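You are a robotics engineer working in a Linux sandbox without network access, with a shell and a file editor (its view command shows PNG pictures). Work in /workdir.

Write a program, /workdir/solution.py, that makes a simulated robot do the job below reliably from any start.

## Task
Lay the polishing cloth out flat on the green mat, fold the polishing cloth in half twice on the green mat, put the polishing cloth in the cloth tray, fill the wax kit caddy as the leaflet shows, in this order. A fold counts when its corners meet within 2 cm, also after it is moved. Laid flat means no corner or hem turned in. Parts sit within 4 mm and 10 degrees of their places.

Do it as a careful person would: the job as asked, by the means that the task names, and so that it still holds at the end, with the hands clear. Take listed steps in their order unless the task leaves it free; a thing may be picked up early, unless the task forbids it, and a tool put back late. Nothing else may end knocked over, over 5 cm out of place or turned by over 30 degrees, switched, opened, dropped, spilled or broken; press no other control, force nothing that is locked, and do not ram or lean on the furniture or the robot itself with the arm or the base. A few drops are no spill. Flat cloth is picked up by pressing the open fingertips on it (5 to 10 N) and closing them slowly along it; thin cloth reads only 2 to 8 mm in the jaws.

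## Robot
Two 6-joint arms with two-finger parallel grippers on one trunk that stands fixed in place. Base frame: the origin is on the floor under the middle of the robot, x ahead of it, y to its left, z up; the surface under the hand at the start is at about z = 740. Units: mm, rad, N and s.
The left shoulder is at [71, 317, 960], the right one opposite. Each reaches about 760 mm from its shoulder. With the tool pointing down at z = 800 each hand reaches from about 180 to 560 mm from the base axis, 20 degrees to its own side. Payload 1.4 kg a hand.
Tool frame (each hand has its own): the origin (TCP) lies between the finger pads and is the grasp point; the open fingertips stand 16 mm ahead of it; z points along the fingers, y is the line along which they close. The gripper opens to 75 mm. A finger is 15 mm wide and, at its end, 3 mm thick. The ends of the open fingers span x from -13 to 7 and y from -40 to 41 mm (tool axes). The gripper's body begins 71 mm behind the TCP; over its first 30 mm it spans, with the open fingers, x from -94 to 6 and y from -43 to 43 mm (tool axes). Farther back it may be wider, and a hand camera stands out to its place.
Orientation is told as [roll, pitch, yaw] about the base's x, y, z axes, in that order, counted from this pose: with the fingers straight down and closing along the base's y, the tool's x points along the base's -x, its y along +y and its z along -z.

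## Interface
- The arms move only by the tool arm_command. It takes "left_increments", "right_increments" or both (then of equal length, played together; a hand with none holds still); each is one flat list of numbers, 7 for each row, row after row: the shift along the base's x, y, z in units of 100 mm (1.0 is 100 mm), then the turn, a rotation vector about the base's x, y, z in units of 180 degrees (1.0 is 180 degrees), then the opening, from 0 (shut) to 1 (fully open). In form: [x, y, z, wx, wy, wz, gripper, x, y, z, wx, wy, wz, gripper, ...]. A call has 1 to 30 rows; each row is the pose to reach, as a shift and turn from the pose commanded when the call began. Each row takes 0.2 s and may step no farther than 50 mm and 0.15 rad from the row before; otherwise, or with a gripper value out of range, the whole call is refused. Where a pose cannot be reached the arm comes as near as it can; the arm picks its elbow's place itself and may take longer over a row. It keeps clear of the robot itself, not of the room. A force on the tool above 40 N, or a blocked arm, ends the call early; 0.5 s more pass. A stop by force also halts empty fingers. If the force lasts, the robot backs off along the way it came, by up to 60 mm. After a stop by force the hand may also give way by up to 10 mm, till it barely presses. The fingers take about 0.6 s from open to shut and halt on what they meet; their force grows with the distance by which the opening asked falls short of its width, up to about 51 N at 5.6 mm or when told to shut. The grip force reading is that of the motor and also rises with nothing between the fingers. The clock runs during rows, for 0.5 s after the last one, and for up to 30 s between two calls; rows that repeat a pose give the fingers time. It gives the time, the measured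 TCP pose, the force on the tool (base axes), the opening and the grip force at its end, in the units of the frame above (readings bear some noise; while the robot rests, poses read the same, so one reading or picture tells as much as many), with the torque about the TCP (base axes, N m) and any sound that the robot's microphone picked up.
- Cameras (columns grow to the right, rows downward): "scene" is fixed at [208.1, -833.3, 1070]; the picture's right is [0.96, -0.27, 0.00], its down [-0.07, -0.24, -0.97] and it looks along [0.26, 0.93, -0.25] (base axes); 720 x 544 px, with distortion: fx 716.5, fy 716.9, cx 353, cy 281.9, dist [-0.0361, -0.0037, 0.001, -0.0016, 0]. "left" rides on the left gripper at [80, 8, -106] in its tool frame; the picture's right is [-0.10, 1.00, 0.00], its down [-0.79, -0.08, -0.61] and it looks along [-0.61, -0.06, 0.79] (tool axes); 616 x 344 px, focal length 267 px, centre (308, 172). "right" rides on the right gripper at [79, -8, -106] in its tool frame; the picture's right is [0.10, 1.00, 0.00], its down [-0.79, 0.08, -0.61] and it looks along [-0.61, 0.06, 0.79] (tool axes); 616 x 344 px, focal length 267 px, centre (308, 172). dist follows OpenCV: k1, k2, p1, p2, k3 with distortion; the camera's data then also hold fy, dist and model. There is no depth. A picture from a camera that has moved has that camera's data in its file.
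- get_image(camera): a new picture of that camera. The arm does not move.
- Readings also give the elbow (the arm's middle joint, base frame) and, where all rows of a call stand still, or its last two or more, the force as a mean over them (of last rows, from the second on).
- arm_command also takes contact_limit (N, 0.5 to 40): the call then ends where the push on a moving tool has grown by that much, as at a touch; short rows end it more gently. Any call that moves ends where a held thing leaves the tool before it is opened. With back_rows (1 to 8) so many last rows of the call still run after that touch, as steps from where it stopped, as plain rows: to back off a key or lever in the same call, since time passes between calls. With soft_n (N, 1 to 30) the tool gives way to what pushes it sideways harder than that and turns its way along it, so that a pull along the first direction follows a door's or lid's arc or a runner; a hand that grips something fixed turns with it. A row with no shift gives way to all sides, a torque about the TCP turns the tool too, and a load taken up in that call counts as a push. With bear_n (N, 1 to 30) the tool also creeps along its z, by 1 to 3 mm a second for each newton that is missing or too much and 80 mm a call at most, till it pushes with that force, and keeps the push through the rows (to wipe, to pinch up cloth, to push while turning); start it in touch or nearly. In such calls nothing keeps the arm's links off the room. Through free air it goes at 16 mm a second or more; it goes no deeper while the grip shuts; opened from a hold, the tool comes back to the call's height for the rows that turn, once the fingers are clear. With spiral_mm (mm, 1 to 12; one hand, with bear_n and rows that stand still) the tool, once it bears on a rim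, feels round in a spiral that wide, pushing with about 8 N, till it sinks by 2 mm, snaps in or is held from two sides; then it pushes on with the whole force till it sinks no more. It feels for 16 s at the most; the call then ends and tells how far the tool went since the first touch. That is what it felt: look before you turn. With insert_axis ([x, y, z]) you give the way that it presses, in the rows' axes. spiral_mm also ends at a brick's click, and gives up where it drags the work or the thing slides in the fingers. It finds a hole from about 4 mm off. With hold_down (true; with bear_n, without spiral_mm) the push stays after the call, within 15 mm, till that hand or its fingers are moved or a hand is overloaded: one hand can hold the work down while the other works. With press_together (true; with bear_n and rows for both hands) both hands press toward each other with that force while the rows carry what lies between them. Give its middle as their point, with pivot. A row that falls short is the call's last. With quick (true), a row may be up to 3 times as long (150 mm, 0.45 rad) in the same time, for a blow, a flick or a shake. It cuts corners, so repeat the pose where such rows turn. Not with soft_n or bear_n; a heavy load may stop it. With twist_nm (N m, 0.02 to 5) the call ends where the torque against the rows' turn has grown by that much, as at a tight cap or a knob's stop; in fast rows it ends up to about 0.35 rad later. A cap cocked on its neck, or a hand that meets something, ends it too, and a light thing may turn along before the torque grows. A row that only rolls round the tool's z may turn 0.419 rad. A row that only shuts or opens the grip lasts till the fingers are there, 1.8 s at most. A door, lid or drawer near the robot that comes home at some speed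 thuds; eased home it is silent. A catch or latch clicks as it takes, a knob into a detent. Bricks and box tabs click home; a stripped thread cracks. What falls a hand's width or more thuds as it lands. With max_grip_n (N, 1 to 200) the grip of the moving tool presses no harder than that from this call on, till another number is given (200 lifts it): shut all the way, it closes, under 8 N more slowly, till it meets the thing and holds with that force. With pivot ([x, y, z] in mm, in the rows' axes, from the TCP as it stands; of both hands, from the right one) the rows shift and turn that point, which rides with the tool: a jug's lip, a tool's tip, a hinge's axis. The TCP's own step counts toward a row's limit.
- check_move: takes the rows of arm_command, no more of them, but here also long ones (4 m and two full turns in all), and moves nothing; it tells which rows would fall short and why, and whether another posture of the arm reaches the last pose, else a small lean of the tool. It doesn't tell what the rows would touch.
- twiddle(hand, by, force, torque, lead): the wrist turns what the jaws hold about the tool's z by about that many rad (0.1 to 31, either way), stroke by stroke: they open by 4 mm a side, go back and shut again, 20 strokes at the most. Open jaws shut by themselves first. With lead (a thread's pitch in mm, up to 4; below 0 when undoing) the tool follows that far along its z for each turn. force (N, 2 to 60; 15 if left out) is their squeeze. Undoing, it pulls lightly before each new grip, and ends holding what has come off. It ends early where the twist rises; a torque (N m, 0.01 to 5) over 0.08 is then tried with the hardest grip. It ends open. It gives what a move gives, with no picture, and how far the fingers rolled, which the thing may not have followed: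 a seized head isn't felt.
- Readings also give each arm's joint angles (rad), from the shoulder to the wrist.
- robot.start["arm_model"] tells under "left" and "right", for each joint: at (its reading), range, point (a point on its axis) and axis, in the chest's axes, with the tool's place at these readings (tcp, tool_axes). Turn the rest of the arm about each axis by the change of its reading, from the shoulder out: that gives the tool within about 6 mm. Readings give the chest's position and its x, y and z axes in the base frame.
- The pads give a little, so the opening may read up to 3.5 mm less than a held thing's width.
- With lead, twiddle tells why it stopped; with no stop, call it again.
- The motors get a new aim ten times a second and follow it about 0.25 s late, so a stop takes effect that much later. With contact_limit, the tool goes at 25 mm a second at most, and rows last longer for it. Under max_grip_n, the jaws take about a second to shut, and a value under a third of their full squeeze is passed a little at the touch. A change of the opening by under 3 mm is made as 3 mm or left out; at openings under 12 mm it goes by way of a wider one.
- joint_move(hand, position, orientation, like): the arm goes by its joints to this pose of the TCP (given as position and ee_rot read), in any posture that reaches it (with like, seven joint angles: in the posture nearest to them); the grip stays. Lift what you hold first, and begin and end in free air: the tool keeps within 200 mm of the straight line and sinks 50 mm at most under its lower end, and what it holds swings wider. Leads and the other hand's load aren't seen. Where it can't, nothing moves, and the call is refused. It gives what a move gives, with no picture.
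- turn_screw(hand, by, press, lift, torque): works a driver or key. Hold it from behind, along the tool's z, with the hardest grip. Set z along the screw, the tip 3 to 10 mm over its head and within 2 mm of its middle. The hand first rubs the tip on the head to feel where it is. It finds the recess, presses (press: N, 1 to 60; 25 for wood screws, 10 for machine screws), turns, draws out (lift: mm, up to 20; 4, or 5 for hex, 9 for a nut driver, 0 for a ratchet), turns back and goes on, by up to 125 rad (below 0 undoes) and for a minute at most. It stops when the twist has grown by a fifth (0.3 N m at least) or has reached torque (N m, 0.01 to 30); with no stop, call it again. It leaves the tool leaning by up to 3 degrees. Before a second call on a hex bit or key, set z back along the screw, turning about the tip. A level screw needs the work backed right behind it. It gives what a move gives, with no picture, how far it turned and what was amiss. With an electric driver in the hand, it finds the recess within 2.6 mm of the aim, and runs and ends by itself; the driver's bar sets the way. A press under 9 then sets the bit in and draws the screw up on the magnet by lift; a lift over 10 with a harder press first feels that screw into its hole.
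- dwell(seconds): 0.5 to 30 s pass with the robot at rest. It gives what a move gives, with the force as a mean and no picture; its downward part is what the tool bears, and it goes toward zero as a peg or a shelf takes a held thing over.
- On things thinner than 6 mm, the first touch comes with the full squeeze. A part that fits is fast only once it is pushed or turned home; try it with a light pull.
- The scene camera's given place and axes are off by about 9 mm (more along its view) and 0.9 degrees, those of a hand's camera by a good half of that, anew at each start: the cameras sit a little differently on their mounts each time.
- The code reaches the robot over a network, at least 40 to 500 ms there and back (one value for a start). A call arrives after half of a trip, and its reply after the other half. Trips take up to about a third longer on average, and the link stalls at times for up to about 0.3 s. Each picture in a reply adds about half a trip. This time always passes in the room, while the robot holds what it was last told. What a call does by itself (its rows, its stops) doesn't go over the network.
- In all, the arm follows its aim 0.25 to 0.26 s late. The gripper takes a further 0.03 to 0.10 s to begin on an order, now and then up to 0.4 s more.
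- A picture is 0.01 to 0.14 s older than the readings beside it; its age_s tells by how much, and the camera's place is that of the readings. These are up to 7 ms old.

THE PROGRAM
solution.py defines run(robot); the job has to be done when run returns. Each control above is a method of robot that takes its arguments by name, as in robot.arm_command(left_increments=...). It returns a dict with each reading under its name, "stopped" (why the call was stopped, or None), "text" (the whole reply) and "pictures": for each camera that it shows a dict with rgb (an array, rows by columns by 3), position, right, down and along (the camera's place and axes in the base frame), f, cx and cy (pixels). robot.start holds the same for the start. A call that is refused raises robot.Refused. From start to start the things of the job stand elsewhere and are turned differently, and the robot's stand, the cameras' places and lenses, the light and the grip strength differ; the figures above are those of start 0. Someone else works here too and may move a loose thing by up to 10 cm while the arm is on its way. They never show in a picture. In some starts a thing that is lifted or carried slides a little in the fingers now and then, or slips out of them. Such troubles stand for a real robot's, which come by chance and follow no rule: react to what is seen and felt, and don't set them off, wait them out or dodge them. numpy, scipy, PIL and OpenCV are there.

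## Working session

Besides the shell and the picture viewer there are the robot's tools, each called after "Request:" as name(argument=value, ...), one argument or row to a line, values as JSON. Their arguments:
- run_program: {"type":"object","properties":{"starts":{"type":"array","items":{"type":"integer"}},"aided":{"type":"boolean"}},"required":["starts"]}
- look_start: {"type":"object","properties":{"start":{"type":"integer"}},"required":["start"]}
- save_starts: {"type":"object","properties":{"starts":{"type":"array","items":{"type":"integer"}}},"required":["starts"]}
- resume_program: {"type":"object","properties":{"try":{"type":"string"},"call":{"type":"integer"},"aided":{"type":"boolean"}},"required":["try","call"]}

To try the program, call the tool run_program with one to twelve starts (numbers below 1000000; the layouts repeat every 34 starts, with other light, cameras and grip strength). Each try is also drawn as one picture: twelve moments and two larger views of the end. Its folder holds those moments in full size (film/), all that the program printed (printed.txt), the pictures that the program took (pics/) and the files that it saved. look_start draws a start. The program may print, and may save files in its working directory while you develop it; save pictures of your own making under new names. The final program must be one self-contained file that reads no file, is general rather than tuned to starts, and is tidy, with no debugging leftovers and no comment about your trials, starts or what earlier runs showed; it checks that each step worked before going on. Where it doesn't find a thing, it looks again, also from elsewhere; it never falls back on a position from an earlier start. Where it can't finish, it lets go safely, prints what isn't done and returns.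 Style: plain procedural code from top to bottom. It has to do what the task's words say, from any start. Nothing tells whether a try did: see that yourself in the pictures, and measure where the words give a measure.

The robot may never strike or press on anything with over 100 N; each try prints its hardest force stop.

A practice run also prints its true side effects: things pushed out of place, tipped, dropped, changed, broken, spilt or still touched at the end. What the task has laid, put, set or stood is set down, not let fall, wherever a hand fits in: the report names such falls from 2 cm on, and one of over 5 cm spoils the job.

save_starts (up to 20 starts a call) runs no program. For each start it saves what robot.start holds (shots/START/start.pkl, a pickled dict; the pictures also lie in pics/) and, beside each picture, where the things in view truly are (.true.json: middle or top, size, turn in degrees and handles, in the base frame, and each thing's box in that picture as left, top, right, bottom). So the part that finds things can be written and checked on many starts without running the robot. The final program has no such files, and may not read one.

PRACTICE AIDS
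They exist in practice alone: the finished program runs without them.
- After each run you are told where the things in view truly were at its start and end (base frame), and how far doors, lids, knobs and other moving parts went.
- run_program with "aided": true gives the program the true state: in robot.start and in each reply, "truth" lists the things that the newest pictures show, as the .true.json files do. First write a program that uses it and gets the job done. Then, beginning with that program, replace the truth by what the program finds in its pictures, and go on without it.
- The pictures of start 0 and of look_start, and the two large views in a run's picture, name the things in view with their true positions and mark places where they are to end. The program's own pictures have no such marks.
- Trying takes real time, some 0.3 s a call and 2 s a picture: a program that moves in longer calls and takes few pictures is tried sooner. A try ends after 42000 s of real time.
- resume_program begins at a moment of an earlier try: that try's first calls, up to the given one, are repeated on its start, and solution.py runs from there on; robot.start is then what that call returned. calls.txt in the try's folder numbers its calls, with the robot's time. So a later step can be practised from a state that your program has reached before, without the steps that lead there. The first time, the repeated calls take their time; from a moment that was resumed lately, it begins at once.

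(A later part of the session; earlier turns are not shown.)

```bash
cd /workdir; cat src/p4_cloth_sight.py; cat dev/t16.py; cat dev/e17.py
```

```text
# ---------------------------------------------------------------- seeing the cloth

def cloth_outline(views, spot, radius):
    """The outline of the cloth that lies round a spot, on the mat's plane, at steps of 2 mm, anticlockwise; or None."""
    cell, middle = 1.5, errors_of("mat")[:2]
    grid = table_grid(middle - (300, 480), middle + (300, 380), cell)
    points = at_height(grid, MAT_Z + 2)
    on_mat = np.all(np.abs(to_local("mat", grid)) < MAT_HALF - 4, -1)
    cloth, bare = np.zeros(on_mat.shape, bool), np.zeros(on_mat.shape, bool)
    for view in views:
        colours = sample(view["soft"], np.clip(project(view, points), -9, 9999))
        red, green, blue = np.moveaxis(colours, -1, 0)
        orange = cloth_mask(colours) | (on_mat & (red > green * 1.27) & (red > 70))
        seen = sees(view, points)
        cloth |= seen & orange
        bare |= seen & ~orange & np.where(on_mat, mat_mask(colours), (green > blue * 1.15) | (blue > red * 1.3))
    mask = cv2.morphologyEx((cloth & ~bare).astype(np.uint8), cv2.MORPH_CLOSE, np.ones((3, 3)))
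    mask = cv2.morphologyEx(mask, cv2.MORPH_OPEN, np.ones((3, 3)))
    pieces = cv2.connectedComponents(mask)[1]
    sizes = np.bincount(pieces[length(grid - spot) < radius], minlength=2)[1:] * cell ** 2
    if sizes.max() < 700:
        return None
    outline = cv2.findContours((pieces == 1 + np.argmax(sizes)).astype(np.uint8), cv2.RETR_EXTERNAL, cv2.CHAIN_APPROX_NONE)[0][0]
    outline = grid[0, 0] + cell * outline[::-1, 0]
    outline = gaussian_filter1d(outline, 1.0, axis=0, mode="wrap")
    closed = np.vstack([outline, outline[:1]])
    along = np.r_[0, np.cumsum(length(np.diff(closed, axis=0)))]
    return np.stack([np.interp(np.arange(0, along[-1], 2.0), along, column) for column in closed.T], -1)


def area_of(outline):
    return cv2.contourArea(outline.astype(np.float32))


def tips_of(outline):
    """The outline's peaks: place, sides, outward direction, angle, and how far the sides are from straight."""
    reach = 16
    before, after = np.roll(outline, reach, 0) - outline, np.roll(outline, -reach, 0) - outline
    angle = (bearing(before) - bearing(after)) % (2 * np.pi)
    tips = []
    for index in np.nonzero((angle < 140 * DEG) & (angle == minimum_filter1d(angle, 21, mode="wrap")))[0]:
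        crooked = max(np.abs((outline[(index + way * np.arange(2, reach)) % len(outline)] - outline[index]) @ across(unit(side))).max()
                      for way, side in ((-1, before[index]), (1, after[index])))
        sides = unit([before[index], after[index]])
        tips.append({"xy": outline[index], "sides": sides, "out": -unit(sides.sum(0)), "angle": angle[index], "crooked": crooked})
    return tips


def near_hand():
    return "left" if errors_of("mat")[1] > 20 else "right"


def outward_of(outline):
    return -across(unit(np.roll(outline, -3, 0) - np.roll(outline, 3, 0)))


def unseen_of(views, points):
    """Those points of the mat that no picture shows clearly."""
    shown = [np.all([sees(view, at_height(points + shift, MAT_Z)) for shift in ((4, 4), (4, -4), (-4, 4), (-4, -4))], 0) for view in views]
    return points[~np.any(shown, 0)]


def survey(hand, spot, radius, height):
    """Look down on the mat round a spot, and again where the cloth's border was hidden.

    Gives the outline, those of its tips that lie there in clear view, and the pictures.
    """
    points = spot + table_grid((-240, -240), (241, 241), 30).reshape(-1, 2)
    points = points[(length(points - spot) < radius) & np.all(np.abs(to_local("mat", points)) < MAT_HALF + 35, 1)]
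    views, wanted, hidden = [], points, np.zeros((0, 2))
    for _ in range(4):
        views.append(look_from(hand, at_height(wanted, MAT_Z), at_height(wanted.mean(0) - (30, 0), MAT_Z + height), FULL_OPENING))
        register_on_mat(views[-1])
        outline = cloth_outline(views, spot, radius)
        if outline is None:
            wanted = unseen_of(views, points)
        else:
            hidden = unseen_of(views, outline + 5 * outward_of(outline))
            wanted = hidden[length(hidden - spot) < radius][::4]
            wanted = (wanted[:, None] + [(0, 0), (35, 0), (-35, 0), (0, 35), (0, -35)]).reshape(-1, 2)
        if not len(wanted):
            break
    tips = [] if outline is None else [tip for tip in tips_of(outline)
                                       if length(tip["xy"] - spot) < radius and length(hidden - tip["xy"]).min(initial=99) > 25]
    state.setdefault("surveys", []).append([view["number"] for view in views])  #DEV
    cloth_truth("survey", (hand, OTHER[hand], "scene"))  #DEV
    log("SURVEY", len(state["surveys"]) - 1, hand, len(views), to_local("mat", spot), [(*to_local("mat", tip["xy"]).round().astype(int).tolist(), int(tip["angle"] / DEG), round(float(tip["crooked"]), 1)) for tip in tips])  #DEV
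    return outline, tips, views


def survey_cloth():
    """The cloth's outline and tips, with both hands clear of it."""
    park(OTHER[near_hand()])
    outline, tips, _ = survey(near_hand(), errors_of("mat")[:2], 400, 390)
    if outline is None:
        raise GiveUp("the cloth was not found")
    return outline, tips


def depths_in(outline, points):
    """How far inside the outline the points lie."""
    return np.array([cv2.pointPolygonTest(outline.astype(np.float32), tuple(point), True) for point in points])


def hem_trace(views, outline, tip, side):
    """How clearly a hem runs on from a tip along its side, across the cloth that lies under it."""
    along, aside = np.arange(30, 190, 3.0)[:, None, None], np.arange(-9, 9.1, 0.7)[:, None]
    best = 0.0
    for way in heading(bearing(side) + np.arange(-8, 9) * DEG):
        line = tip["xy"] + 30 * side + (along - 30) * way
        points = at_height(line + aside * across(way), MAT_Z + 3)[depths_in(outline, line[:, 0]) > 13]
        for view in views * (len(points) > 0):
            shown = sees(view, points).all(1)
            if shown.sum() >= 18:
                shade = np.log(sample(view["soft"], project(view, points[shown][:35])).sum(-1))
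                step = shade[:, 4:] - shade[:, :-4]
                best = max(best, np.abs(np.clip(step - gaussian_filter1d(step, 5, axis=1), -0.06, 0.06).mean(0)).max())
    return best


def point_inside(outline, target, depth):
    """The point nearest to a target that lies that deep inside the outline."""
    points = np.vstack([outline - depth * outward_of(outline), target])
    return points[np.argmin(length(points - target) + 20 * np.maximum(depth - 1 - depths_in(outline, points), 0))]


def fit_rectangle(outline):
    """Corners of the least rectangle round the outline, anticlockwise and beginning with a long side."""
    corners = cv2.boxPoints(cv2.minAreaRect(outline.astype(np.float32))).astype(float)
    if (corners[2] - corners[1]) @ across(corners[1] - corners[0]) < 0:
        corners = corners[::-1]
    return np.roll(corners, int(length(corners[1] - corners[0]) < length(corners[2] - corners[1])), 0)


# layer order test on recorded triangle surveys
from load import *
import re
for run in sorted(glob.glob('/workdir/runs/0[12][0-9]_start*')):
    if os.path.basename(run)[:3] not in ('019','020','021') or not os.path.exists(run+'/views.pkl'): continue
    L=open(run+'/log.txt').read().splitlines()
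    idx=[i for i,l in enumerate(L) if 'TRACES' in l]
    if not idx: continue
    V=load(run+'/views.pkl')
    for i in idx:
        sv=[l for l in L[:i] if ' SURVEY ' in l][-1]; k=int(sv.split('SURVEY')[1].split()[0])
        spot=from_local('mat',np.array(re.search(r'\[([^\]]*)\]',sv).group(1).split(),float))
        vs=[V[n-1] for n in state['surveys'][k]]
        o=cloth_outline(vs,spot,160); 
        middle,way=S.triangle_place(230)
        tips=[t for t in tips_of(o) if length(t['xy']-spot)<160 and length(unseen_of(vs,o+5*outward_of(o))-t['xy']).min(initial=99)>25]
        peaks=sorted(peaks_among(tips,spot+200*way,way)[:2],key=lambda t:-t['xy']@across(way))
        if len(peaks)<2: continue
        g={"left":-across(way),"right":across(way)}
        tr=[hem_trace(vs,o,t,t['sides'][np.argmax(t['sides']@g[h])]) for h,t in zip(HANDS,peaks)]
        nxt=[l for l in L[i:] if 'ACT take' in l or 'DONE' in l or ' LAY' in l][:4]
        hands=[l.split('take')[1].split()[0] if 'take' in l else 'X' for l in nxt]
        print(os.path.basename(run),k,L[i].split('TRACES')[1],(np.array(tr)*1000).round(1),hands)


STARTS = [0, 1, 2, 4, 5, 8, 9, 11, 13, 17, 22, 26]


def params(k):
    state.update({"rise": (20, 33)[k % 2], "back": (8, 23)[k % 2], "onward": (0, 25)[k // 2 % 2], "topple": k % 2,
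                  "stages": (((8, 45, 17, 4.5), (25, 80, 17, 4.5), (8, 80, 10, 0.6)), ((25, 55, 17, 4.5), (55, 85, 17, 4.5), (8, 85, 10, 0.6)),
                             ((50, 65, 17, 4.5), (10, 90, 17, 4.5), (8, 90, 10, 0.6)))[k % 3],
                  "scoops": (((30, 24, 5.0, 0), (42, 10, 8.0, 24)), ((42, 10, 8.0, 24), (30, 24, 5.0, 0)))[k // 3 % 2], "stow lift": (80, 110)[k // 6]})


def attempt(name, step, *arguments):
    try:
        done = step(*arguments)
    except GiveUp as e:
        log("TROUBLE", e)
        done = False
    let_go()
    log("DONE", name, done)
    return done


def late(seconds):
    return time.time() - state["t0"] > seconds


def run(robot):
    wake(robot)
    try:
        calibrate()
        true_room()
        state["floor"] = 870
        params(STARTS.index(layout()))
        log("layout", layout(), "PARAMS", [state[key] for key in ("rise", "back", "onward", "topple", "stages", "scoops", "stow lift")])
        for n in range(4):
            state["detail"] = 0
            if attempt("chain", open_up, *survey_cloth()) or late(1700):
                break
        outline, tips = survey_cloth()
        for act in "pppLpp":
            if lies_flat(outline) or area_of(outline) < 0.4 * LONG * SHORT or late(3500):
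                break
            log("DEPTH", depth_of(outline), act)
            before = depth_of(outline), to_local("mat", corners_of(outline))[:, 0]
            if act == "p" and state.get("stuck"):
                continue
            attempt(act, lay_again, outline, tips) if act == "L" else attempt(act, pull_taut, outline)
            outline, tips = survey_cloth()
            state["stuck"] = act == "p" and depth_of(outline) < before[0] + 6 and np.all(to_local("mat", corners_of(outline))[:, 0] < before[1] - 6)
        log("FLAT" if lies_flat(outline) else "NOT FLAT")
        if area_of(outline) > 0.82 * LONG * SHORT:
            place, way = strip_place()
            attempt("fold1", fold_lengthwise, outline, place, way)
            outline, tips = survey_cloth()
            lies_flat(outline)
            if area_of(outline) > 0.65 * LONG * SHORT:
                return
            attempt("fold2", fold_crosswise, outline, way)
            outline, tips = survey_cloth()
            lies_flat(outline)
            if area_of(outline) > 0.36 * LONG * SHORT or "fold way" not in state:
                return
            attempt("stow", stow, outline)
            spot = at_height(from_local("mat", (0, -355)), MAT_Z)
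            look_from("right", spot + 130 * np.array([[1, 1, 0], [1, -1, 0], [-1, 1, 0], [-1, -1, 0]]), spot + (-30, 0, 300), FULL_OPENING)["tag"] = "tray"
            cloth_truth("end", ("right", "scene"))
    except Exception as e:
        import traceback
        log("GIVEUP", traceback.format_exc())
    finally:
        dump()
```

```bash
cd /workdir; sed -n 1,230p src/p5_cloth.py
```

```text
# ---------------------------------------------------------------- pinching and laying the cloth

def pinch_options(hand, points, closing, changes, later=(), opening=RIDGE_OPENING, alone=False):
    """Ways to gather a ridge round a point, with the jaws closing along a bearing or changed from it; the best first.

    later lists where the hand is to go with the cloth and by how much it is to turn it till then.
    """
    index, flip, tilt = combinations(np.arange(len(changes)), [0, np.pi], np.arange(-40, 43, 4) * DEG)
    change, point = changes[index], np.broadcast_to(points, (len(changes), 2))[index]
    yaw = closing + change + flip - np.pi / 2
    axes = tool_turn(yaw, tilt)
    places = at_height(point, MAT_Z + 2.5) - apply(axes, np.c_[5.5 * np.clip(tilt * 20, -1, 1), 0 * tilt, 0 * tilt + TIP_AHEAD])
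    q = np.array([motor_angles(hand, places + rise * UP, axes) for rise in (0, 45)])
    cost = 0.7 * np.abs(tilt) + np.abs(change) * (opening > 0) + 0.15 * np.abs(q[0, :, 5])
    for xy, turning in later:
        cost += 1.5 / len(later) * np.maximum(np.abs(wrapped(yaw + turning - bearing(xy - SHOULDER[hand][:2]))) - 1.75, 0)
    usable = np.nonzero((slack(q).min(0) > 0.01) & (slack(q[0] + yielding(hand, q[0], -PINCH_PUSH * UP)) > -0.02))[0]
    gap = np.zeros(0)
    if len(usable):
        gap = clearance(hand, q[:, usable], opening + 8, ("arm",)).min(0)
        if OTHER[hand] in state["holding"] and not alone:
            gap = np.minimum(gap, arms_gap(hand, q[:, usable], state["goal"][OTHER[hand]]).min(0))
    cost[usable] += np.maximum(25 - gap, 0) / 25
    return [{"cost": cost[k], "point": point[k], "place": places[k], "axes": axes[k], "opening": opening, "yaw": yaw[k], "tilt": tilt[k],
             "change": change[k],  #DEV
             "q": q[0, k], "fingers": point[k] + np.outer([-opening / 2, opening / 2], heading(closing + change[k]))}
            for k in sorted(usable[gap > 6], key=lambda k: cost[k])]


def leeway(degrees):
    return np.arange(-degrees, degrees + 1, 7.5) * DEG


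def best_pair(options, count=40):
    """The best pinches for both hands that leave a gap between the arms, and their cost; or None."""
    left, right = (options[hand][:count] for hand in HANDS)
    if not left or not right:
        return None
    gap = arms_gap("left", np.array([plan["q"] for plan in left])[:, None], np.array([plan["q"] for plan in right]))
    cost = np.add.outer([plan["cost"] for plan in left], [plan["cost"] for plan in right]) + np.maximum(25 - gap, 0) / 25
    i, j = np.unravel_index(np.argmin(np.where(gap > 3, cost, np.inf)), cost.shape)
    return {"cost": cost[i, j], "plans": {"left": left[i], "right": right[j]}} if gap[i, j] > 3 else None


def hover(hand, plan):
    return travel(hand, motor_angles(hand, plan["place"] + 40 * UP, plan["axes"]), plan["opening"])


def press(plans, push, within=9.0):
    """Set the fingertips down on the cloth, and once more if they come to stand too far from their places."""
    for hand in sorted(plans, key=lambda name: name != near_hand()):
        plan = state["holding"][hand] = plans[hand]
        if length(goal_pose(hand)[0] - plan["place"]) > 45 and not hover(hand, plan):
            return False
    aims = {hand: plan["place"] for hand, plan in plans.items()}
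    for _ in range(2):
        for _ in range(2):
            play({hand: line_rows(hand, state["goal"][hand], aim + 14 * UP, plans[hand]["axes"], 16) for hand, aim in aims.items()})
            astray = [hand for hand in aims if length(tool_pose(hand)[0] - goal_pose(hand)[0]) > 8]
            if not astray:
                break
            log("ASTRAY", astray)  #DEV
            for hand in astray:
                command_afresh(hand)
        settle(aims, 1.5, 2)
        play({hand: motor_angles(hand, *straight(goal_pose(hand), (aim, plans[hand]["axes"]), 2)) for hand, aim in aims.items()},
             rest=2, push=push * np.array([0, 0.2, 0.6, 1]))
        misses = {hand: at_height(tool_pose(hand)[0] - plans[hand]["place"], 0) for hand in aims}
        aims = {hand: aims[hand] - 0.6 * miss for hand, miss in misses.items() if length(miss) > within}
        if not aims:
            break
    for hand in plans:  #DEV
        look(hand)["tag"] = "pinch"  #DEV
    return True


def gather(plans, push):
    """Close the pressing fingers slowly along the cloth, with a plan's shift if it has one. Gives the hands' last poses."""
    poses = {hand: (goal_pose(hand)[0] + plan.get("shift", 0), plan["axes"]) for hand, plan in plans.items()}
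    for _ in range(3):
        counts = {hand: max(int(jaw_width(hand) / 3.9), 1) for hand in plans}
        rows = state["pace"] * max(counts.values()) + 3
        if play({hand: motor_angles(hand, *straight(goal_pose(hand), poses[hand], state["pace"] * count)) for hand, count in counts.items()},
                {hand: np.repeat(np.linspace(jaw_width(hand), 0, count + 1)[1:], state["pace"]) for hand, count in counts.items()},
                rest=3, push=push + 0.4 * (-1) ** np.arange(rows)):
            break
    return poses


def pinch(plans, lift=25.0, within=9.0, push=PINCH_PUSH):
    """Gather a ridge and lift it a little. Tells whether every hand holds cloth."""
    if not press(plans, push, within):
        return False
    play({hand: motor_angles(hand, place + np.outer([0, 0.4, 1], lift * UP), axes) for hand, (place, axes) in gather(plans, push).items()})
    for hand in list(plans) * state.get("detail", 0):  #DEV
        look(hand)["tag"] = "lifted"  #DEV
    log("PINCHED", [(hand, jaw_width(hand), int(plan["change"] / DEG), int(plan["yaw"] / DEG), int(plan["tilt"] / DEG)) for hand, plan in plans.items()])  #DEV
    return holds()


def slide_pressing(shifts, push, opening=None):
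    """Slide the pressing fingertips along the mat, making up for what friction holds them back; they may open meanwhile."""
    poses = {hand: goal_pose(hand) for hand in shifts}
    aims = {hand: poses[hand][0] + at_height(shift, 0) for hand, shift in shifts.items()}
    ends, count = dict(aims), 7 if opening else int(max(length(shift) for shift in shifts.values()) / 9) + 2
    grips = opening and {hand: np.linspace(0, opening, count + 1)[1:] for hand in shifts}
    for _ in range(2):
        rows = {hand: motor_angles(hand, *straight(goal_pose(hand), (aim, poses[hand][1]), count)) for hand, aim in aims.items()}
        if min(slack(q).min() for q in rows.values()) < 0 or not play(rows, grips, 0, push, {hand: 0.4 * unit(shift) for hand, shift in shifts.items()}):
            break
        short = {hand: (end - tool_pose(hand)[0])[:2] for hand, end in ends.items()}
        aims, count = {hand: aim + at_height(np.clip(short[hand], -10, 10), 0) for hand, aim in aims.items()}, 2
        if opening or max(map(length, short.values())) < 4:
            break
    for hand in shifts:  #DEV
        look(hand)["tag"] = "slid"  #DEV


def ease_off():
    play({hand: read_angles(hand) for hand in state["holding"]}, rest=1, push=0.3 * BRUSH_PUSH)


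def holds():
    return all(jaw_width(hand) > 0.6 for hand in state["holding"])


def let_go(hands=HANDS, opening=40.0, ignore=()):
    """Open those of the hands that hold the cloth and draw them up."""
    hands = [hand for hand in hands if hand in state["holding"]]
    if not hands:
        return
    if any(state["grip"][hand] < opening for hand in hands):
        play({}, {hand: opening * np.array([0.3, 0.6, 1]) for hand in hands})
    for hand in hands * state.get("detail", 0):  #DEV
        look(hand)["tag"] = "opened"  #DEV
    carry({hand: [goal_pose(hand)[0] + 75 * UP] for hand in hands}, 20, ignore=ignore)
    for hand in hands:
        del state["holding"][hand]


def mat_way(angle):
    return heading(errors_of("mat")[2] + angle)


def laying_stops(ends, axes, way, hang, drag, finish=((45, 30), (9, 26), (0, 5))):
    """The hands' points for laying a hanging cloth down along a way, shifted along it where reach demands.

    The lower hem touches down while gliding, so that it trails and does not roll under.
    """
    stops, shifts = [], []
    for behind, height in ((hang + drag, hang + 35), (hang + drag, hang + 10), (hang + drag / 2, hang - 13),
                           (hang / 2 + drag / 2, hang / 2 + 10), *finish):
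        points = {hand: at_height(end - behind * way, MAT_Z + TIP_AHEAD + height) for hand, end in ends.items()}
        beyond = np.maximum(to_local("mat", np.array(list(points.values()))).max(0) - MAT_HALF - 5, 0)
        points = {hand: point - turn(2, errors_of("mat")[2]) @ at_height(beyond, 0) for hand, point in points.items()}
        shifts.append(within_reach(points, axes, way) or 0.0)
        stops.append({hand: point + shifts[-1] * at_height(way, 0) for hand, point in points.items()})
    log("shifts", shifts)  #DEV
    return stops


def lift_and_lay(stops, axes):
    """Lift the pinched cloth till it hangs free and lay it down through the stops. Tells whether it is still held."""
    top = stops[0]
    rise = {hand: at_height(0.6 * goal_pose(hand)[0] + 0.4 * top[hand], 0.3 * goal_pose(hand)[0][2] + 0.7 * top[hand][2]) for hand in top}
    carry({hand: [rise[hand], top[hand]] for hand in top}, 30, axes)
    state.get("detail", 0) and cloth_truth("hanging")  #DEV
    laid = carry({hand: [stop[hand] for stop in stops[1:]] for hand in top}, 22, axes)
    cloth_truth("held")  #DEV
    for hand in list(top) * state.get("detail", 0):  #DEV
        look(hand)["tag"] = "held"  #DEV
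    return laid and holds()


def brush(points, shifts):
    """Press the shut fingers of both hands on points of the cloth and slide them. Tells whether that was in reach."""
    options = {}
    for hand in HANDS:
        plans = pinch_options(hand, points[hand], 0.0, leeway(90)[::2], opening=0.0)
        if not plans:
            return False
        beyond = at_height(shifts[hand] + 5 * unit(shifts[hand]), 0)
        ends = motor_angles(hand, np.array([plan["place"] for plan in plans]) + beyond, np.array([plan["axes"] for plan in plans]))
        gaps = clearance(hand, ends, 8.0, ("arm",))
        options[hand] = sorted((dict(plan, cost=plan["cost"] + 2 * abs(plan["tilt"]) + max(25 - gap, 0) / 25) for plan, end, gap in zip(plans, ends, gaps)
                                if slack(end) > 0.01 and gap > 10 and abs(plan["tilt"]) < 30 * DEG), key=lambda plan: plan["cost"])
    pair = best_pair(options)
    if pair is None:
        return False
    log("ACT brush", [to_local("mat", point) for point in points.values()], shifts, [(int(plan["yaw"] / DEG), int(plan["tilt"] / DEG)) for plan in pair["plans"].values()])  #DEV
    if press(pair["plans"], BRUSH_PUSH, 5.0):
        slide_pressing(shifts, BRUSH_PUSH)
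        ease_off()
    let_go(opening=0.0)
    return True


# ---------------------------------------------------------------- spreading the cloth

def flaw(tip):
    """How unlike a true corner of the cloth a tip looks."""
    return max(0, tip["angle"] - 95 * DEG) / (12 * DEG) + max(0, 85 * DEG - tip["angle"]) / (30 * DEG) + min(tip["crooked"], 5) / 4


def later_turns(course, toward):
    return [(xy, facing - toward[name]) for name, (xy, facing) in course.items()]


def tail_options(hand, tip, course, deeper):
    """Ridges that lead into a gathered tip of the cloth.

    course tells, for each coming lay, where the hand is to go and to which bearing the cloth is to stretch from it.
    """
    toward = {"tail": bearing(-tip["out"])}
    return [dict(plan, toward=toward) for plan in pinch_options(hand, tip["xy"] - (TIP_INSET + deeper) * tip["out"],
                                                                toward["tail"] + np.pi / 2, leeway(90), later_turns(course, toward))]


def corner_options(hand, tip, guide, course, deeper):
    """Ridges along the long hem, which leaves the corner more nearly along guide, with both fingertips just inside."""
    hem, edge = tip["sides"][np.argsort(-tip["sides"] @ guide)]
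    inward = unit([edge - (edge @ hem) * hem, hem - (edge @ hem) * edge])
    closing, changes = bearing(inward[0]), leeway(90)
    toward = {"hem": bearing(hem), "diagonal": bearing(2 * hem + edge)}
    depths = (FLAP + deeper, EDGE + deeper) + RIDGE_OPENING / 2 * np.abs(heading(closing + changes) @ inward.T)
    plans = pinch_options(hand, tip["xy"] + depths @ np.linalg.inv(inward).T, closing, changes, later_turns(course, toward))
    return [dict(plan, toward=toward, lost=np.max((plan["fingers"] - tip["xy"]) @ np.array([hem, edge]).T, 0)) for plan in plans]


def take_tip(hand, tips, options):
```

```bash
cd /workdir; sed -n 230,440p src/p5_cloth.py
```

```text
def take_tip(hand, tips, options):
    """Pinch the first of the tips that is in reach; after a miss look again and go further inside. Tells whether that worked."""
    for deeper in (0.0, 5.0, 10.0):
        for tip in tips:
            plans = options(tip, deeper)
            if plans:
                break
        else:
            return False
        log("ACT take", hand, to_local("mat", tip["xy"]))  #DEV
        if pinch({hand: plans[0]}):
            return True
        let_go([hand])
        if not holds():
            return False
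        tips = sorted(survey(hand, tip["xy"], 90, 300)[1], key=lambda other: 15 * flaw(other) + length(other["xy"] - tip["xy"]))
    return False


def course_of(name, middle, way, span):
    """For each hand its end of a span that lies across a way, and the bearing from there to the other hand."""
    line = across(way) * np.sign(way @ mat_way(0))
    return {hand: {name: (middle + sign * span / 2 * line, bearing(-sign * line))} for hand, sign in zip(HANDS, (1, -1))}


def lay(courses, way, hang, drag, **finish):
    """Hang the cloth from the hands, turn it as their courses tell, and lay it down along a way."""
    ends, axes = {}, {}
    for hand, course in courses.items():
        grip = state["holding"][hand]
        (ends[hand], turning), = later_turns(course, grip["toward"])
        axes[hand] = tool_turn(grip["yaw"] + turning)
    log("LAY", [to_local("mat", end) for end in ends.values()])  #DEV
    return lift_and_lay(laying_stops(ends, axes, way, hang, drag, **finish), axes)


def near_x(least):
    """The mat's x nearest to the robot at which a hand can still pinch."""
    return max(least, 265 - errors_of("mat")[0])


def triangle_place(depth):
    """Where the middle of the fold is to lie, and the way to lay it, so that both hands reach peaks that deep behind it."""
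    y = errors_of("mat")[1]
    way = mat_way(np.sign(y) * np.interp(abs(y), (50, 250), (0, 25 * DEG)))
    return from_local("mat", (near_x(-135), -np.sign(y) * np.interp(abs(y), (50, 250), (0, 85)))) + depth * way, way


def draw_out(outline, tips):
    """Drag the cloth by one tip after the other, till it hangs by a corner and trails the opposite one; take that too.

    Gives the length between the two hands, or None.
    """
    near = near_hand()
    far, side = OTHER[near], 1 if near == "left" else -1
    tail = from_local("mat", (near_x(-115), -side * np.interp(side * errors_of("mat")[1], (0, 150), (135, 165))))
    way = unit(from_local("mat", (110, side * 195)) - tail)
    end = tail + 425 * way
    course = {"tail": (end, bearing(-way))}
    tips = sorted(tips, key=lambda tip: 40 * flaw(tip) - length(tip["xy"] - outline.mean(0)))
    for least in (420, 385, 385, 385):
        park(far)
        if not (take_tip(near, tips, lambda tip, deeper: tail_options(near, tip, course, deeper)) and lay({near: course}, way, 425, 45)):
            return None
        held = tool_pose(near)[0][:2]
        tips = sorted(survey(far, tail + 60 * way, 150, 320)[1], key=lambda tip: 10 * flaw(tip) - length(tip["xy"] - held))
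        log("TAIL", [int(length(tip["xy"] - held)) for tip in tips])  #DEV
        if tips and length(tips[0]["xy"] - held) > least:
            later = course_of("tail", *triangle_place(230), 410)[far]
            taken = take_tip(far, tips[:1], lambda tip, deeper: tail_options(far, tip, later, deeper))
            return min(length(state["holding"][far]["point"] - held) + 20, DIAGONAL - 2 * TIP_INSET + 6) if taken else None
        let_go()
    return None


def peaks_among(tips, middle, way):
    """The tips that can be the free corners of a cloth folded along a diagonal, the best first."""
    peaks = [tip for tip in tips if (middle - tip["xy"]) @ way > 85 and abs((tip["xy"] - middle) @ across(way)) < 170]
    return sorted(peaks, key=lambda tip: 20 * flaw(tip) + (tip["xy"] - middle) @ way)


def take_peaks(middle, way, courses):
    """Take both free corners of the folded triangle, the upper one first. Gives the hand that has that one, or None."""
    spot = middle - 200 * way
    park(OTHER[near_hand()])
    outline, tips, views = survey(near_hand(), spot, 160, 300)
    peaks = sorted(peaks_among(tips, middle, way)[:2], key=lambda tip: -tip["xy"] @ across(way))
    guides = {"left": -across(way), "right": across(way)}
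    if len(peaks) == 2:
        traces = [hem_trace(views, outline, tip, tip["sides"][np.argmax(tip["sides"] @ guides[hand])]) for hand, tip in zip(HANDS, peaks)]
        log("TRACES", np.array(traces) * 1000)  #DEV
        upper = "right" if traces[1] > 1.3 * traces[0] else "left"
        peaks = [peaks[HANDS.index(upper)]]
    elif peaks:
        upper = "left" if (peaks[0]["xy"] - middle) @ across(way) > 0 else "right"
    else:
        return None
    lower = OTHER[upper]
    park(lower)
    if not take_tip(upper, peaks, lambda tip, deeper: corner_options(upper, tip, guides[upper], {"diagonal": courses[upper]["diagonal"]}, deeper)):
        return None
    grip = state["holding"][upper]
    depth = (middle - grip["point"]) @ way
    over = [at_height(grip["point"] + share * depth * way - aside * guides[upper], MAT_Z + rise * depth)
            for share, rise, aside in ((0.25, 0.62, 0), (0.7, 0.97, 8), (1.25, 1.0, 15))]
    carry({upper: over}, 25, {upper: tool_turn(grip["yaw"] + 0.5 * wrapped(courses[upper]["diagonal"][1] - grip["toward"]["diagonal"]))})
    peaks = peaks_among(survey(lower, spot + 25 * way - 42 * guides[lower], 135, 300)[1], middle, way)
    return upper if take_tip(lower, peaks, lambda tip, deeper: corner_options(lower, tip, guides[lower], courses[lower], deeper)) else None


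def nearest_hem():
    """The mat's x nearest to the robot at which the flat cloth may begin."""
    return max(225 - errors_of("mat")[0], 3 - MAT_HALF[0])


def hem_courses(span=LONG - 20):
    x = np.clip(nearest_hem(), -155, -130) + 79
    return course_of("hem", from_local("mat", (x, np.clip(-errors_of("mat")[1] / 10, -12, 12))), -mat_way(0), span)


def lay_by_hem():
    """Lay the cloth toward the robot by the ends of a long hem, of which a flap hangs beyond the fingers.

    The hands back up as they come down, so that the flap falls outward. Then the fingers press and open,
    which undoes the ridge, and draw the hem and the cloth taut.
    """
    span, way = LONG + 4 - sum(grip["lost"][0] for grip in state["holding"].values()), -mat_way(0)
    state["detail"] = 1  #DEV
    if not lay(hem_courses(span), way, SHORT - 61, 70, finish=state["finish"]):
        return False
    poses = {hand: goal_pose(hand) for hand in HANDS}
    tips = {hand: place[2] + TIP_AHEAD * axes[2, 2] - MAT_Z - 2.5 for hand, (place, axes) in poses.items()}
    play({hand: motor_angles(hand, place - tips[hand] * UP, axes) for hand, (place, axes) in poses.items()}, rest=2, push=BRUSH_PUSH * np.array([0.2, 0.6, 1]))
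    outward = {"left": -across(way), "right": across(way)}
    slide_pressing({hand: 22 * way + 2 * outward[hand] for hand in HANDS}, BRUSH_PUSH, 44.0)
    slide_pressing({hand: (state["finish"][-1][0] + 22) * way + state["spread"] * outward[hand] for hand in HANDS}, BRUSH_PUSH)
    ease_off()
    return True


def open_up(outline, tips):
    """Find the corners of a crumpled cloth, and lay it down by a long hem. Tells whether that worked.

    Dragged by a corner the cloth trails the opposite one. Laid by these two it shows the other two as peaks,
    and laid by those it shows the first two again, now unfolded; one of each pair makes a long hem.
    """
    span = draw_out(outline, tips)
    middle, way = triangle_place(230)
    if not (span and lay(course_of("tail", middle, way, span), way, 225, 70)):
        return False
    middle = (tool_pose("left")[0] + tool_pose("right")[0])[:2] / 2
    let_go()
    second = triangle_place(215)
    courses = {hand: {**course_of("diagonal", *second, 375)[hand], **hem_courses()[hand]} for hand in HANDS}
    free = take_peaks(middle, way, courses)
    if not free:
        return False
    span = 4 + length((LONG, SHORT) - sum(grip["lost"] for grip in state["holding"].values()))
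    if not lay(course_of("diagonal", *second, span), way, 215, 70):
        return False
    middle = (tool_pose("left")[0] + tool_pose("right")[0])[:2] / 2
    guide = across(way) * (1 if free == "right" else -1)
    let_go([free])
    spot = middle - 214 * way - 90 * guide
    peaks = [tip for tip in peaks_among(survey(free, spot + 30 * way, 130, 300)[1], middle, way) if (tip["xy"] - middle) @ guide < 0]
    return take_tip(free, peaks, lambda tip, deeper: corner_options(free, tip, guide, hem_courses()[free], deeper)) and lay_by_hem()


def corners_of(outline):
    """The outline's outermost points: near left, near right, far right and far left."""
    corners = fit_rectangle(outline)
    ahead = frame_of(outline)[1]
    return np.array([outline[np.argmax(outline @ (x * ahead + y * across(ahead)))] for x, y in ((-1, 1), (-1, -1), (1, -1), (1, 1))])


def lies_flat(outline):
    corners = corners_of(outline)
    sides, diagonals = length(np.roll(corners, -1, 0) - corners), length(corners[:2] - corners[2:])
    log("CORNERS", to_local("mat", corners).round().astype(int).tolist(), "sides", sides.round(), diagonals.round(), "area %.3f" % (area_of(outline) / (LONG * SHORT)))  #DEV
    return (np.all(sides > (LONG - 16, SHORT - 13, LONG - 16, SHORT - 13)) and diagonals.min() > DIAGONAL - 19
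            and area_of(outline) > 0.955 * LONG * SHORT and np.all(np.abs(to_local("mat", corners)) < MAT_HALF + 5))


def depth_of(outline):
    """The least depth of a nearly flat cloth from its near to its far hem."""
    middle, ahead = frame_of(outline)
    return min(length(border(outline, point, ahead) - border(outline, point, -ahead)) for point in middle + np.outer([-130, 0, 130], across(ahead)))


def pull_taut(outline):
    """Slide the near corners outward till the cloth is taut and on the mat; where there is no room for that, the far ones.

    Tells whether that was in reach.
    """
    corners, ahead = corners_of(outline), frame_of(outline)[1]
    local = to_local("mat", corners)
    missing = SHORT - np.minimum((corners[[3, 2]] - corners[:2]) @ ahead, depth_of(outline) + 8)
    room = local[:2, 0] - nearest_hem()
    aside = np.clip(0, -MAT_HALF[1] + 6 - local[:, 1].min(), MAT_HALF[1] - 6 - local[:, 1].max())
    if np.min(room - missing) > -4:
        way, ends, shifts = -1, corners[:2], np.minimum(missing + max(local[2:, 0].max() - MAT_HALF[0] + 8, 14), room + 3)
    else:
        way, ends, shifts = 1, corners[[3, 2]], np.full(2, np.max(missing - room) + 8)
    spread = np.clip((LONG - length(ends[0] - ends[1])) / 2 + 6, 0, 20)
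    return brush({hand: point_inside(outline, corner - 11 * way * ahead - 20 * sign * across(ahead), 10) for hand, corner, sign in zip(HANDS, ends, (1, -1))},
                 {hand: way * shift * ahead + (aside + sign * spread) * across(ahead) for hand, shift, sign in zip(HANDS, shifts, (1, -1))})
```

```bash
cd /workdir; cat src/p6_fold.py; cat src/x_dev.py
```

```text
# ---------------------------------------------------------------- folding and stowing the cloth

def frame_of(outline, near=None):
    """The middle of a nearly oblong outline, and its axis that lies nearest to a way or to the mat's x."""
    corners = fit_rectangle(outline)
    sides = unit(np.roll(corners, -1, 0) - corners)
    return corners.mean(0), sides[np.argmax(sides @ (mat_way(0) if near is None else near))]


def border(outline, point, way):
    """Where a ray from a point inside leaves the outline."""
    along, aside = (outline - point) @ way, np.abs((outline - point) @ across(way))
    return point + way * np.mean(along[np.argsort(aside + 1000 * (along < 0))[:10]])


def edge_shift(hand, point, inward):
    """How far inward from a point the hand's own camera sees the cloth begin."""
    view, steps = look(hand), np.arange(-22, 22, 0.5)
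    view["tag"] = "edge"  #DEV
    points = at_height(point + steps[:, None] * inward + np.arange(-24, 25, 6)[:, None, None] * across(inward), MAT_Z + 1)
    colours = sample(view["soft"], project(view, points))
    shift = np.median(steps[np.argmax(colours[..., 0] > 1.3 * colours[..., 1], 1)])
    log("EDGE", hand, shift)  #DEV
    return shift if shift > steps[0] else 0.0


def shifted(plan, shift):
    return dict(plan, place=plan["place"] + at_height(shift, 0))


def edge_options(hand, edge, inward, bite, rise, changes, later=()):
    """Grips that close across an edge, with the outer fingertip on the mat and the inner one higher by rise."""
    lean = spun(rise / RIDGE_OPENING * at_height(-across(inward), 0))
    plans = pinch_options(hand, edge + (bite - RIDGE_OPENING / 2) * inward, bearing(inward), changes, later)
    plans = [dict(plan, axes=lean @ plan["axes"], place=plan["place"] + TIP_AHEAD * (plan["axes"] - lean @ plan["axes"])[:, 2] + (rise / 2 - 2) * UP)
             for plan in plans]
    plans = [dict(plan, q=motor_angles(hand, plan["place"], plan["axes"])) for plan in plans]
    return [plan for plan in plans if slack(plan["q"]) > 0.01 and slack(motor_angles(hand, plan["place"] + 45 * UP, plan["axes"])) > 0.01]


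def crosswise_pair(hem, crease, drag, holders=HANDS):
    """Pinches at both ends of a folded strip's short middle line, after one hand has dragged it by the crease; or None."""
    inward, pairs = unit(crease - hem), []
    closing = bearing(inward) + np.pi / 2
    for holder in holders:
        firsts = pinch_options(holder, crease - 6 * inward, closing, np.zeros(1), opening=WIDE_RIDGE)
        firsts = {round(plan["yaw"], 3): plan for plan in firsts[::-1]}
        dragged = [dict(plan, first=firsts[round(plan["yaw"], 3)], cost=plan["cost"] + firsts[round(plan["yaw"], 3)]["cost"] / 2)
                   for plan in pinch_options(holder, crease + (drag - 6) * inward, closing, np.zeros(1), opening=20.0) if round(plan["yaw"], 3) in firsts]
        pair = dragged and best_pair({holder: dragged, OTHER[holder]: pinch_options(OTHER[holder], hem + (drag + 18) * inward, closing, leeway(7.5), opening=WIDE_RIDGE, alone=True)}, 200)
        if pair:
            pairs.append(dict(pair, holder=holder))
    return min(pairs, key=lambda pair: pair["cost"], default=None)


def forward(way):
    """A way or its opposite, whichever leads away from the robot."""
    return way * np.sign(way[0])


def strip_place():
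    """The middle of the once folded cloth, and the way across it, at which both hands can best work on it."""
    best = (np.inf, None, None)
    for degrees, sign, x in itertools.product((52, 128, 40, 140, 64, 116, 26, 154), (-1, 1), (0, 20, -20, 40)):
        way = mat_way(sign * degrees * DEG)
        room = MAT_HALF + 3 - np.abs(way) * SHORT / 4 - np.abs(across(way)) * LONG / 2
        for y in np.linspace(-room[1], room[1], 1 + int(room[1] // 16)):
            middle, cost = from_local("mat", (x, y)), max(abs(x) - room[0], 0) / 30
            laying = {hand: pinch_options(hand, middle + (SHORT / 4 - 15) * way + side * (LONG / 2 - 16) * across(forward(way)), bearing(way), leeway(15))
                      for hand, side in zip(HANDS, (1, -1)) if cost + 1 < best[0]}
            if not (laying and all(laying.values())):
                continue
            shifts = [within_reach({hand: at_height(plans[0]["point"] - behind * way, MAT_Z + height) for hand, plans in laying.items()},
                                   {hand: plans[0]["axes"] for hand, plans in laying.items()}, way, most)
                      for behind, height, most in ((235, 170, 60), (120, 90, 20), (65, 46, 20))]
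            if None in shifts:
                continue
            cost += 0.4 * sum(plans[0]["cost"] for plans in laying.values()) + np.abs(shifts).sum() / 60
            pair = cost + 0.8 < best[0] and crosswise_pair(middle - SHORT / 4 * way, middle + SHORT / 4 * way, 55.0)
            if pair and cost + pair["cost"] < best[0]:
                best = (cost + pair["cost"], middle, way)
    if best[1] is None:
        raise GiveUp("there is no place to fold the cloth")
    log("ACT strip", best[0])  #DEV
    return best[1:]


def topple(way):
    """Open the hands and stroke their ridges over, so that the crease lies flat."""
    hands = list(state["holding"])
    rows = {hand: motor_angles(hand, goal_pose(hand)[0] + at_height(np.outer([4, 8, 12, 22, 32], way), [0, 1, 2, 4, 7]), goal_pose(hand)[1]) for hand in hands}
    if min(min(slack(q).min(), clearance(hand, q, 30.0, ("arm",)).min()) for hand, q in rows.items()) > 0:
        play(rows, {hand: np.array([8.0, 16, 24]) for hand in hands})


def fold_lengthwise(outline, place, way):
    """Pinch both ends of the long middle line, so that the halves hang side by side, and lay them down at a place."""
    middle, ahead = frame_of(outline)
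    turning, options, ends = wrapped(bearing(forward(way)) - bearing(ahead)), {}, {}
    for hand, sign in zip(HANDS, (1, -1)):
        inside = middle + sign * (LONG / 2 - 28) * across(ahead)
        point = (border(outline, inside, ahead) + border(outline, inside, -ahead)) / 2
        point = border(outline, point, sign * across(ahead)) - sign * 16 * across(ahead)
        ends[hand] = place + (SHORT / 4 - 20) * way + sign * (LONG / 2 - 14) * across(forward(way))
        options[hand] = pinch_options(hand, point, bearing(ahead), leeway(15), [(ends[hand], turning)], 46.0)
    pair = best_pair(options)
    if pair is None:
        return False
    axes = {hand: tool_turn(plan["yaw"] + turning) for hand, plan in pair["plans"].items()}
    log("ACT fold", pair["cost"], to_local("mat", place), bearing(way) / DEG)  #DEV
    held = pinch(pair["plans"], within=2.2) and lift_and_lay(laying_stops(ends, axes, way, SHORT / 2 - 22, 115, ((67, 30), (9, 26), (0, 5))), axes)
    if held:
        topple(way)
    let_go(opening=24.0)
    return held


def second_lay(plans, inward, span, holder):
    """Where and which way the hands can best lay down the twice folded cloth: their last places and axes, and the way."""
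    best = (np.inf,)
    for degrees, x, y in itertools.product(np.arange(-165, 181, 15), (0, -35, 35, -70, 70), (0, -35, 35, -70, 70, 105)):
        way = mat_way(degrees * DEG)
        end = from_local("mat", (x, y)) + 85 * way
        line = across(way) * np.sign(across(way) @ inward)
        turning = wrapped(bearing(line) - bearing(inward))
        corners = end + np.array([[20, 75], [20, -75], [-160, 75], [-160, -75], [-230, 60], [-230, -60]]) @ [way, line]
        cost = 0.3 * abs(turning) + 0.5 * wrapped((degrees + 90) * DEG) ** 2 + length((x, y)) / 300
        if np.any(np.abs(to_local("mat", corners)) > MAT_HALF - np.array([3, 3, 3, 3, -10, -10])[:, None]) or cost > best[0]:
            continue
        ends = {holder: end + span / 2 * line, OTHER[holder]: end - span / 2 * line}
        axes, q = {hand: tool_turn(plan["yaw"] + turning, plan["tilt"]) for hand, plan in plans.items()}, {}
        for hand in HANDS:
            points = at_height(ends[hand] - np.outer([-5, 120, 245], way), MAT_Z + TIP_AHEAD + np.array([5, 89, 175]))
            options, costs = tilted_postures(hand, points, leaning(hand, points, axes[hand]))
            q[hand], cost = options[np.arange(3), np.argmin(costs, 1)], cost + costs.min(1) @ (1, 0.3, 0.3)
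        cost += np.nan_to_num(np.maximum(22 - arms_gap("left", q["left"], q["right"]), 0)) @ (1, 0.5, 0.5) / 50
        if cost < best[0]:
            best = (cost, ends, axes, way)
    if len(best) == 1:
        raise GiveUp("there is no place to lay down the folded cloth")
    log("ACT lay2", best[0], to_local("mat", sum(best[1].values()) / 2), bearing(best[3]) / DEG)  #DEV
    return best[1:]


def fold_crosswise(outline, way):
    """Pinch both ends of the strip's short middle line, hang it, and lay it down sideways.

    Dragged by its crease the strip buckles along that line, so that both layers stand up at the hems.
    """
    middle, inward = frame_of(outline, way)
    middle = (border(outline, middle - 40 * inward, across(inward)) + border(outline, middle - 40 * inward, -across(inward))) / 2
    hem, crease = border(outline, middle, -inward), border(outline, middle, inward)
    pair = crosswise_pair(hem, crease, state["stages"][0][1]) or crosswise_pair(hem, crease, 30.0)
    if pair is None:
        return False
    holder, outer = pair["holder"], OTHER[pair["holder"]]
    log("ACT fold2", holder, pair["cost"], [(hand[0], int(plan["change"] / DEG), int(plan["yaw"] / DEG), int(plan["tilt"] / DEG)) for hand, plan in pair["plans"].items()])  #DEV
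    park(outer)
    if not pinch({holder: pair["plans"][holder]["first"]}, 4.0, 2.5):
        return False
    cloth_truth("crease")  #DEV
    for rise, drag, bite, least in state["stages"]:
        let_go([outer], WIDE_RIDGE)
        for drag in np.arange(drag, 0, -12):
            pair = crosswise_pair(hem, crease, drag, [holder])
            if pair:
                break
        else:
            return False
        log("ACT stage", rise, drag, bite)  #DEV
        plans = pair["plans"]
        carry({holder: [plans[holder]["place"] + rise * UP]}, 9, {holder: plans[holder]["axes"]})
        cloth_truth("dragged")  #DEV
        edge = plans[holder]["point"] - np.sqrt((SHORT / 2 - 6) ** 2 - rise ** 2) * inward
        plan = shifted(plans[outer], edge + bite * inward - plans[outer]["point"])
        if not hover(outer, plan):
            return False
        plan = shifted(plan, edge_shift(outer, edge, inward) * inward)
        if pinch({outer: plan}, 8.0, 2.5) and jaw_width(outer) > least:
            break
    else:
        return False
    cloth_truth("rim")  #DEV
    log("ACT span", length(goal_pose("left")[0] - goal_pose("right")[0]), bite)  #DEV
    ends, axes, way = second_lay(plans, inward, length(goal_pose("left")[0] - goal_pose("right")[0]) + 1, holder)
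    state["fold way"] = way
    held = lift_and_lay(laying_stops(ends, axes, way, LONG / 2 - 25, 90, ((55, 32), (9, 28), (0, 9))), axes)
    if held and state["topple"]:
        topple(way)
    let_go(opening=26.0)
    return held


def towed(start, way, centre):
    """Points for a hand that tows the folded cloth from a start to lie round a centre, and the bearing of the cloth at each."""
    end = centre + 75 * unit(centre - start)
    for _ in range(4):
        share = np.linspace(0, 1, 41)[1:, None]
        points = (1 - share) ** 2 * start + 2 * share * (1 - share) * (start + 45 * way) + share ** 2 * end
        tail, ways = start - 120 * way, []
        for point in points:
            ways.append(unit(point - tail))
            tail = point - 120 * ways[-1]
        end = centre + 82 * ways[-1]
    return points, bearing(np.array(ways))


def stow(outline):
    """Take the folded cloth by its last crease and tow it over the rim into the tray, so that its layers stay together."""
    centre, hand = state["fixtures"]["tray"][0][:2], "right"
    middle, ahead = frame_of(outline, state["fold way"])
    edge = border(outline, middle, ahead)
    points, bearings = towed(edge - 10 * ahead, ahead, centre)
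    turning = wrapped(bearings[-1] - bearing(ahead))
    park(OTHER[hand])
    for bite, rise, push, shift in state["scoops"]:
        plans = edge_options(hand, edge, -ahead, bite, rise, leeway(15), [(points[-1], turning)])
        if not (plans and hover(hand, plans[0])):
            return False
        plan = dict(shifted(plans[0], -edge_shift(hand, edge, -ahead) * ahead), shift=at_height(-shift * ahead, 0 if shift else -rise / 2))
        log("ACT stow", bite, rise, turning / DEG)  #DEV
        if pinch({hand: plan}, 15.0, 4.0, push) and jaw_width(hand) > 4.5:
            break
        let_go(opening=RIDGE_OPENING)
    else:
        return False
    cloth_truth("taken")  #DEV
    run = np.r_[0, np.cumsum(length(np.diff(points, axis=0)))]
    rises = np.minimum(np.minimum(20 + 1.3 * run, state["stow lift"]), 12 + 1.1 * (run[-1] - run))
    points = at_height(points, MAT_Z + TIP_AHEAD + rises)
    axes = {hand: turn(2, turning) @ plan["axes"]}
    carry({hand: points[:22]}, 14, {hand: turn(2, wrapped(bearings[21] - bearing(ahead))) @ plan["axes"]}, ("tray",))
    cloth_truth("lifted")  #DEV
    look(hand)["tag"] = "lifted"  #DEV
    held = carry({hand: points[22:]}, 14, axes, ("tray",)) and holds()
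    cloth_truth("held")  #DEV
    look(hand)["tag"] = "held"  #DEV
    let_go(opening=26.0, ignore=("tray",))
    return held
def dump(name="views"):
    keep = [{k: v for k, v in view.items() if k not in ("soft",)} for view in state["pictures"]]
    pickle.dump({"views": keep, **{k: v for k, v in state.items() if k not in ("robot", "pictures", "reading")}, "reading": {k: v for k, v in state["reading"].items() if k != "pictures"}}, open(name + ".pkl", "wb"))


def truth(name, cam="scene"):
    r = state["robot"].get_image(camera=cam)
    for t in r.get("truth", []):
        if t["name"] == name:
            return t


SHAPES = {"polish bottle": [(21, 115)], "glass rinse bottle": [(19, 110)], "tire gel bottle": [(17, 100)], "detailing brush": [(13, 129), (35, 30)],
          "car wax tin": [(28, 46)], "buffing pad": [(23, 55)], "waxing pad": [(23, 55)]}


def layout():
    if "layout" in state:
        return state["layout"]
    things = {t["name"]: t for t in state["robot"].start["truth"]}
    return min(LAYOUTS, key=lambda s: sum(length(np.array(things[k]["centre"][:2]) - v) for k, v in LAYOUTS[s].items() if k in things))


def from_true(xy):
    return from_local("mat", np.asarray(xy, float)[..., :2] - LAYOUTS[layout()]["cloth tray"] - (0, 355))


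def true_room():
    x, y, yaw = errors_of("mat")
    for name, shape in SHAPES.items():
        state["parts"][name] = {"xy": from_true(LAYOUTS[layout()][name]), "foot": 740.0, "shape": shape}
    state["fixtures"]["tray"] = (at_height(from_local("mat", (0, -355)), 754), turn(2, yaw), np.array([128, 113, 14.0]))
    state["fixtures"]["leaflet"] = (np.array([x + 228 + 65 + 40, y - 30, 872 - 20]), turn(1, 0.46), np.array([45, 260, 150.0]))


def cloth_truth(tag="", cams=("scene", "right", "left")):
    t = None
    for cam in cams:
        t = t or truth("polishing cloth", cam)
    if t is None:
        return None
    c = np.array(t["own_corners"])
    log("TRUTH", tag, np.c_[c[:, :2] - LAYOUTS[layout()]["cloth tray"] - (0, 355), c[:, 2] - 743].astype(int).tolist(), "open", t["lies_open"], "top", t["top_z"] - 743, "sides", length(c - np.roll(c, -1, 0)).round(), "diag", length(c[:2] - c[2:]).round())
    state.setdefault("truths", []).append((len(state["pictures"]), tag, t))
    return t
```

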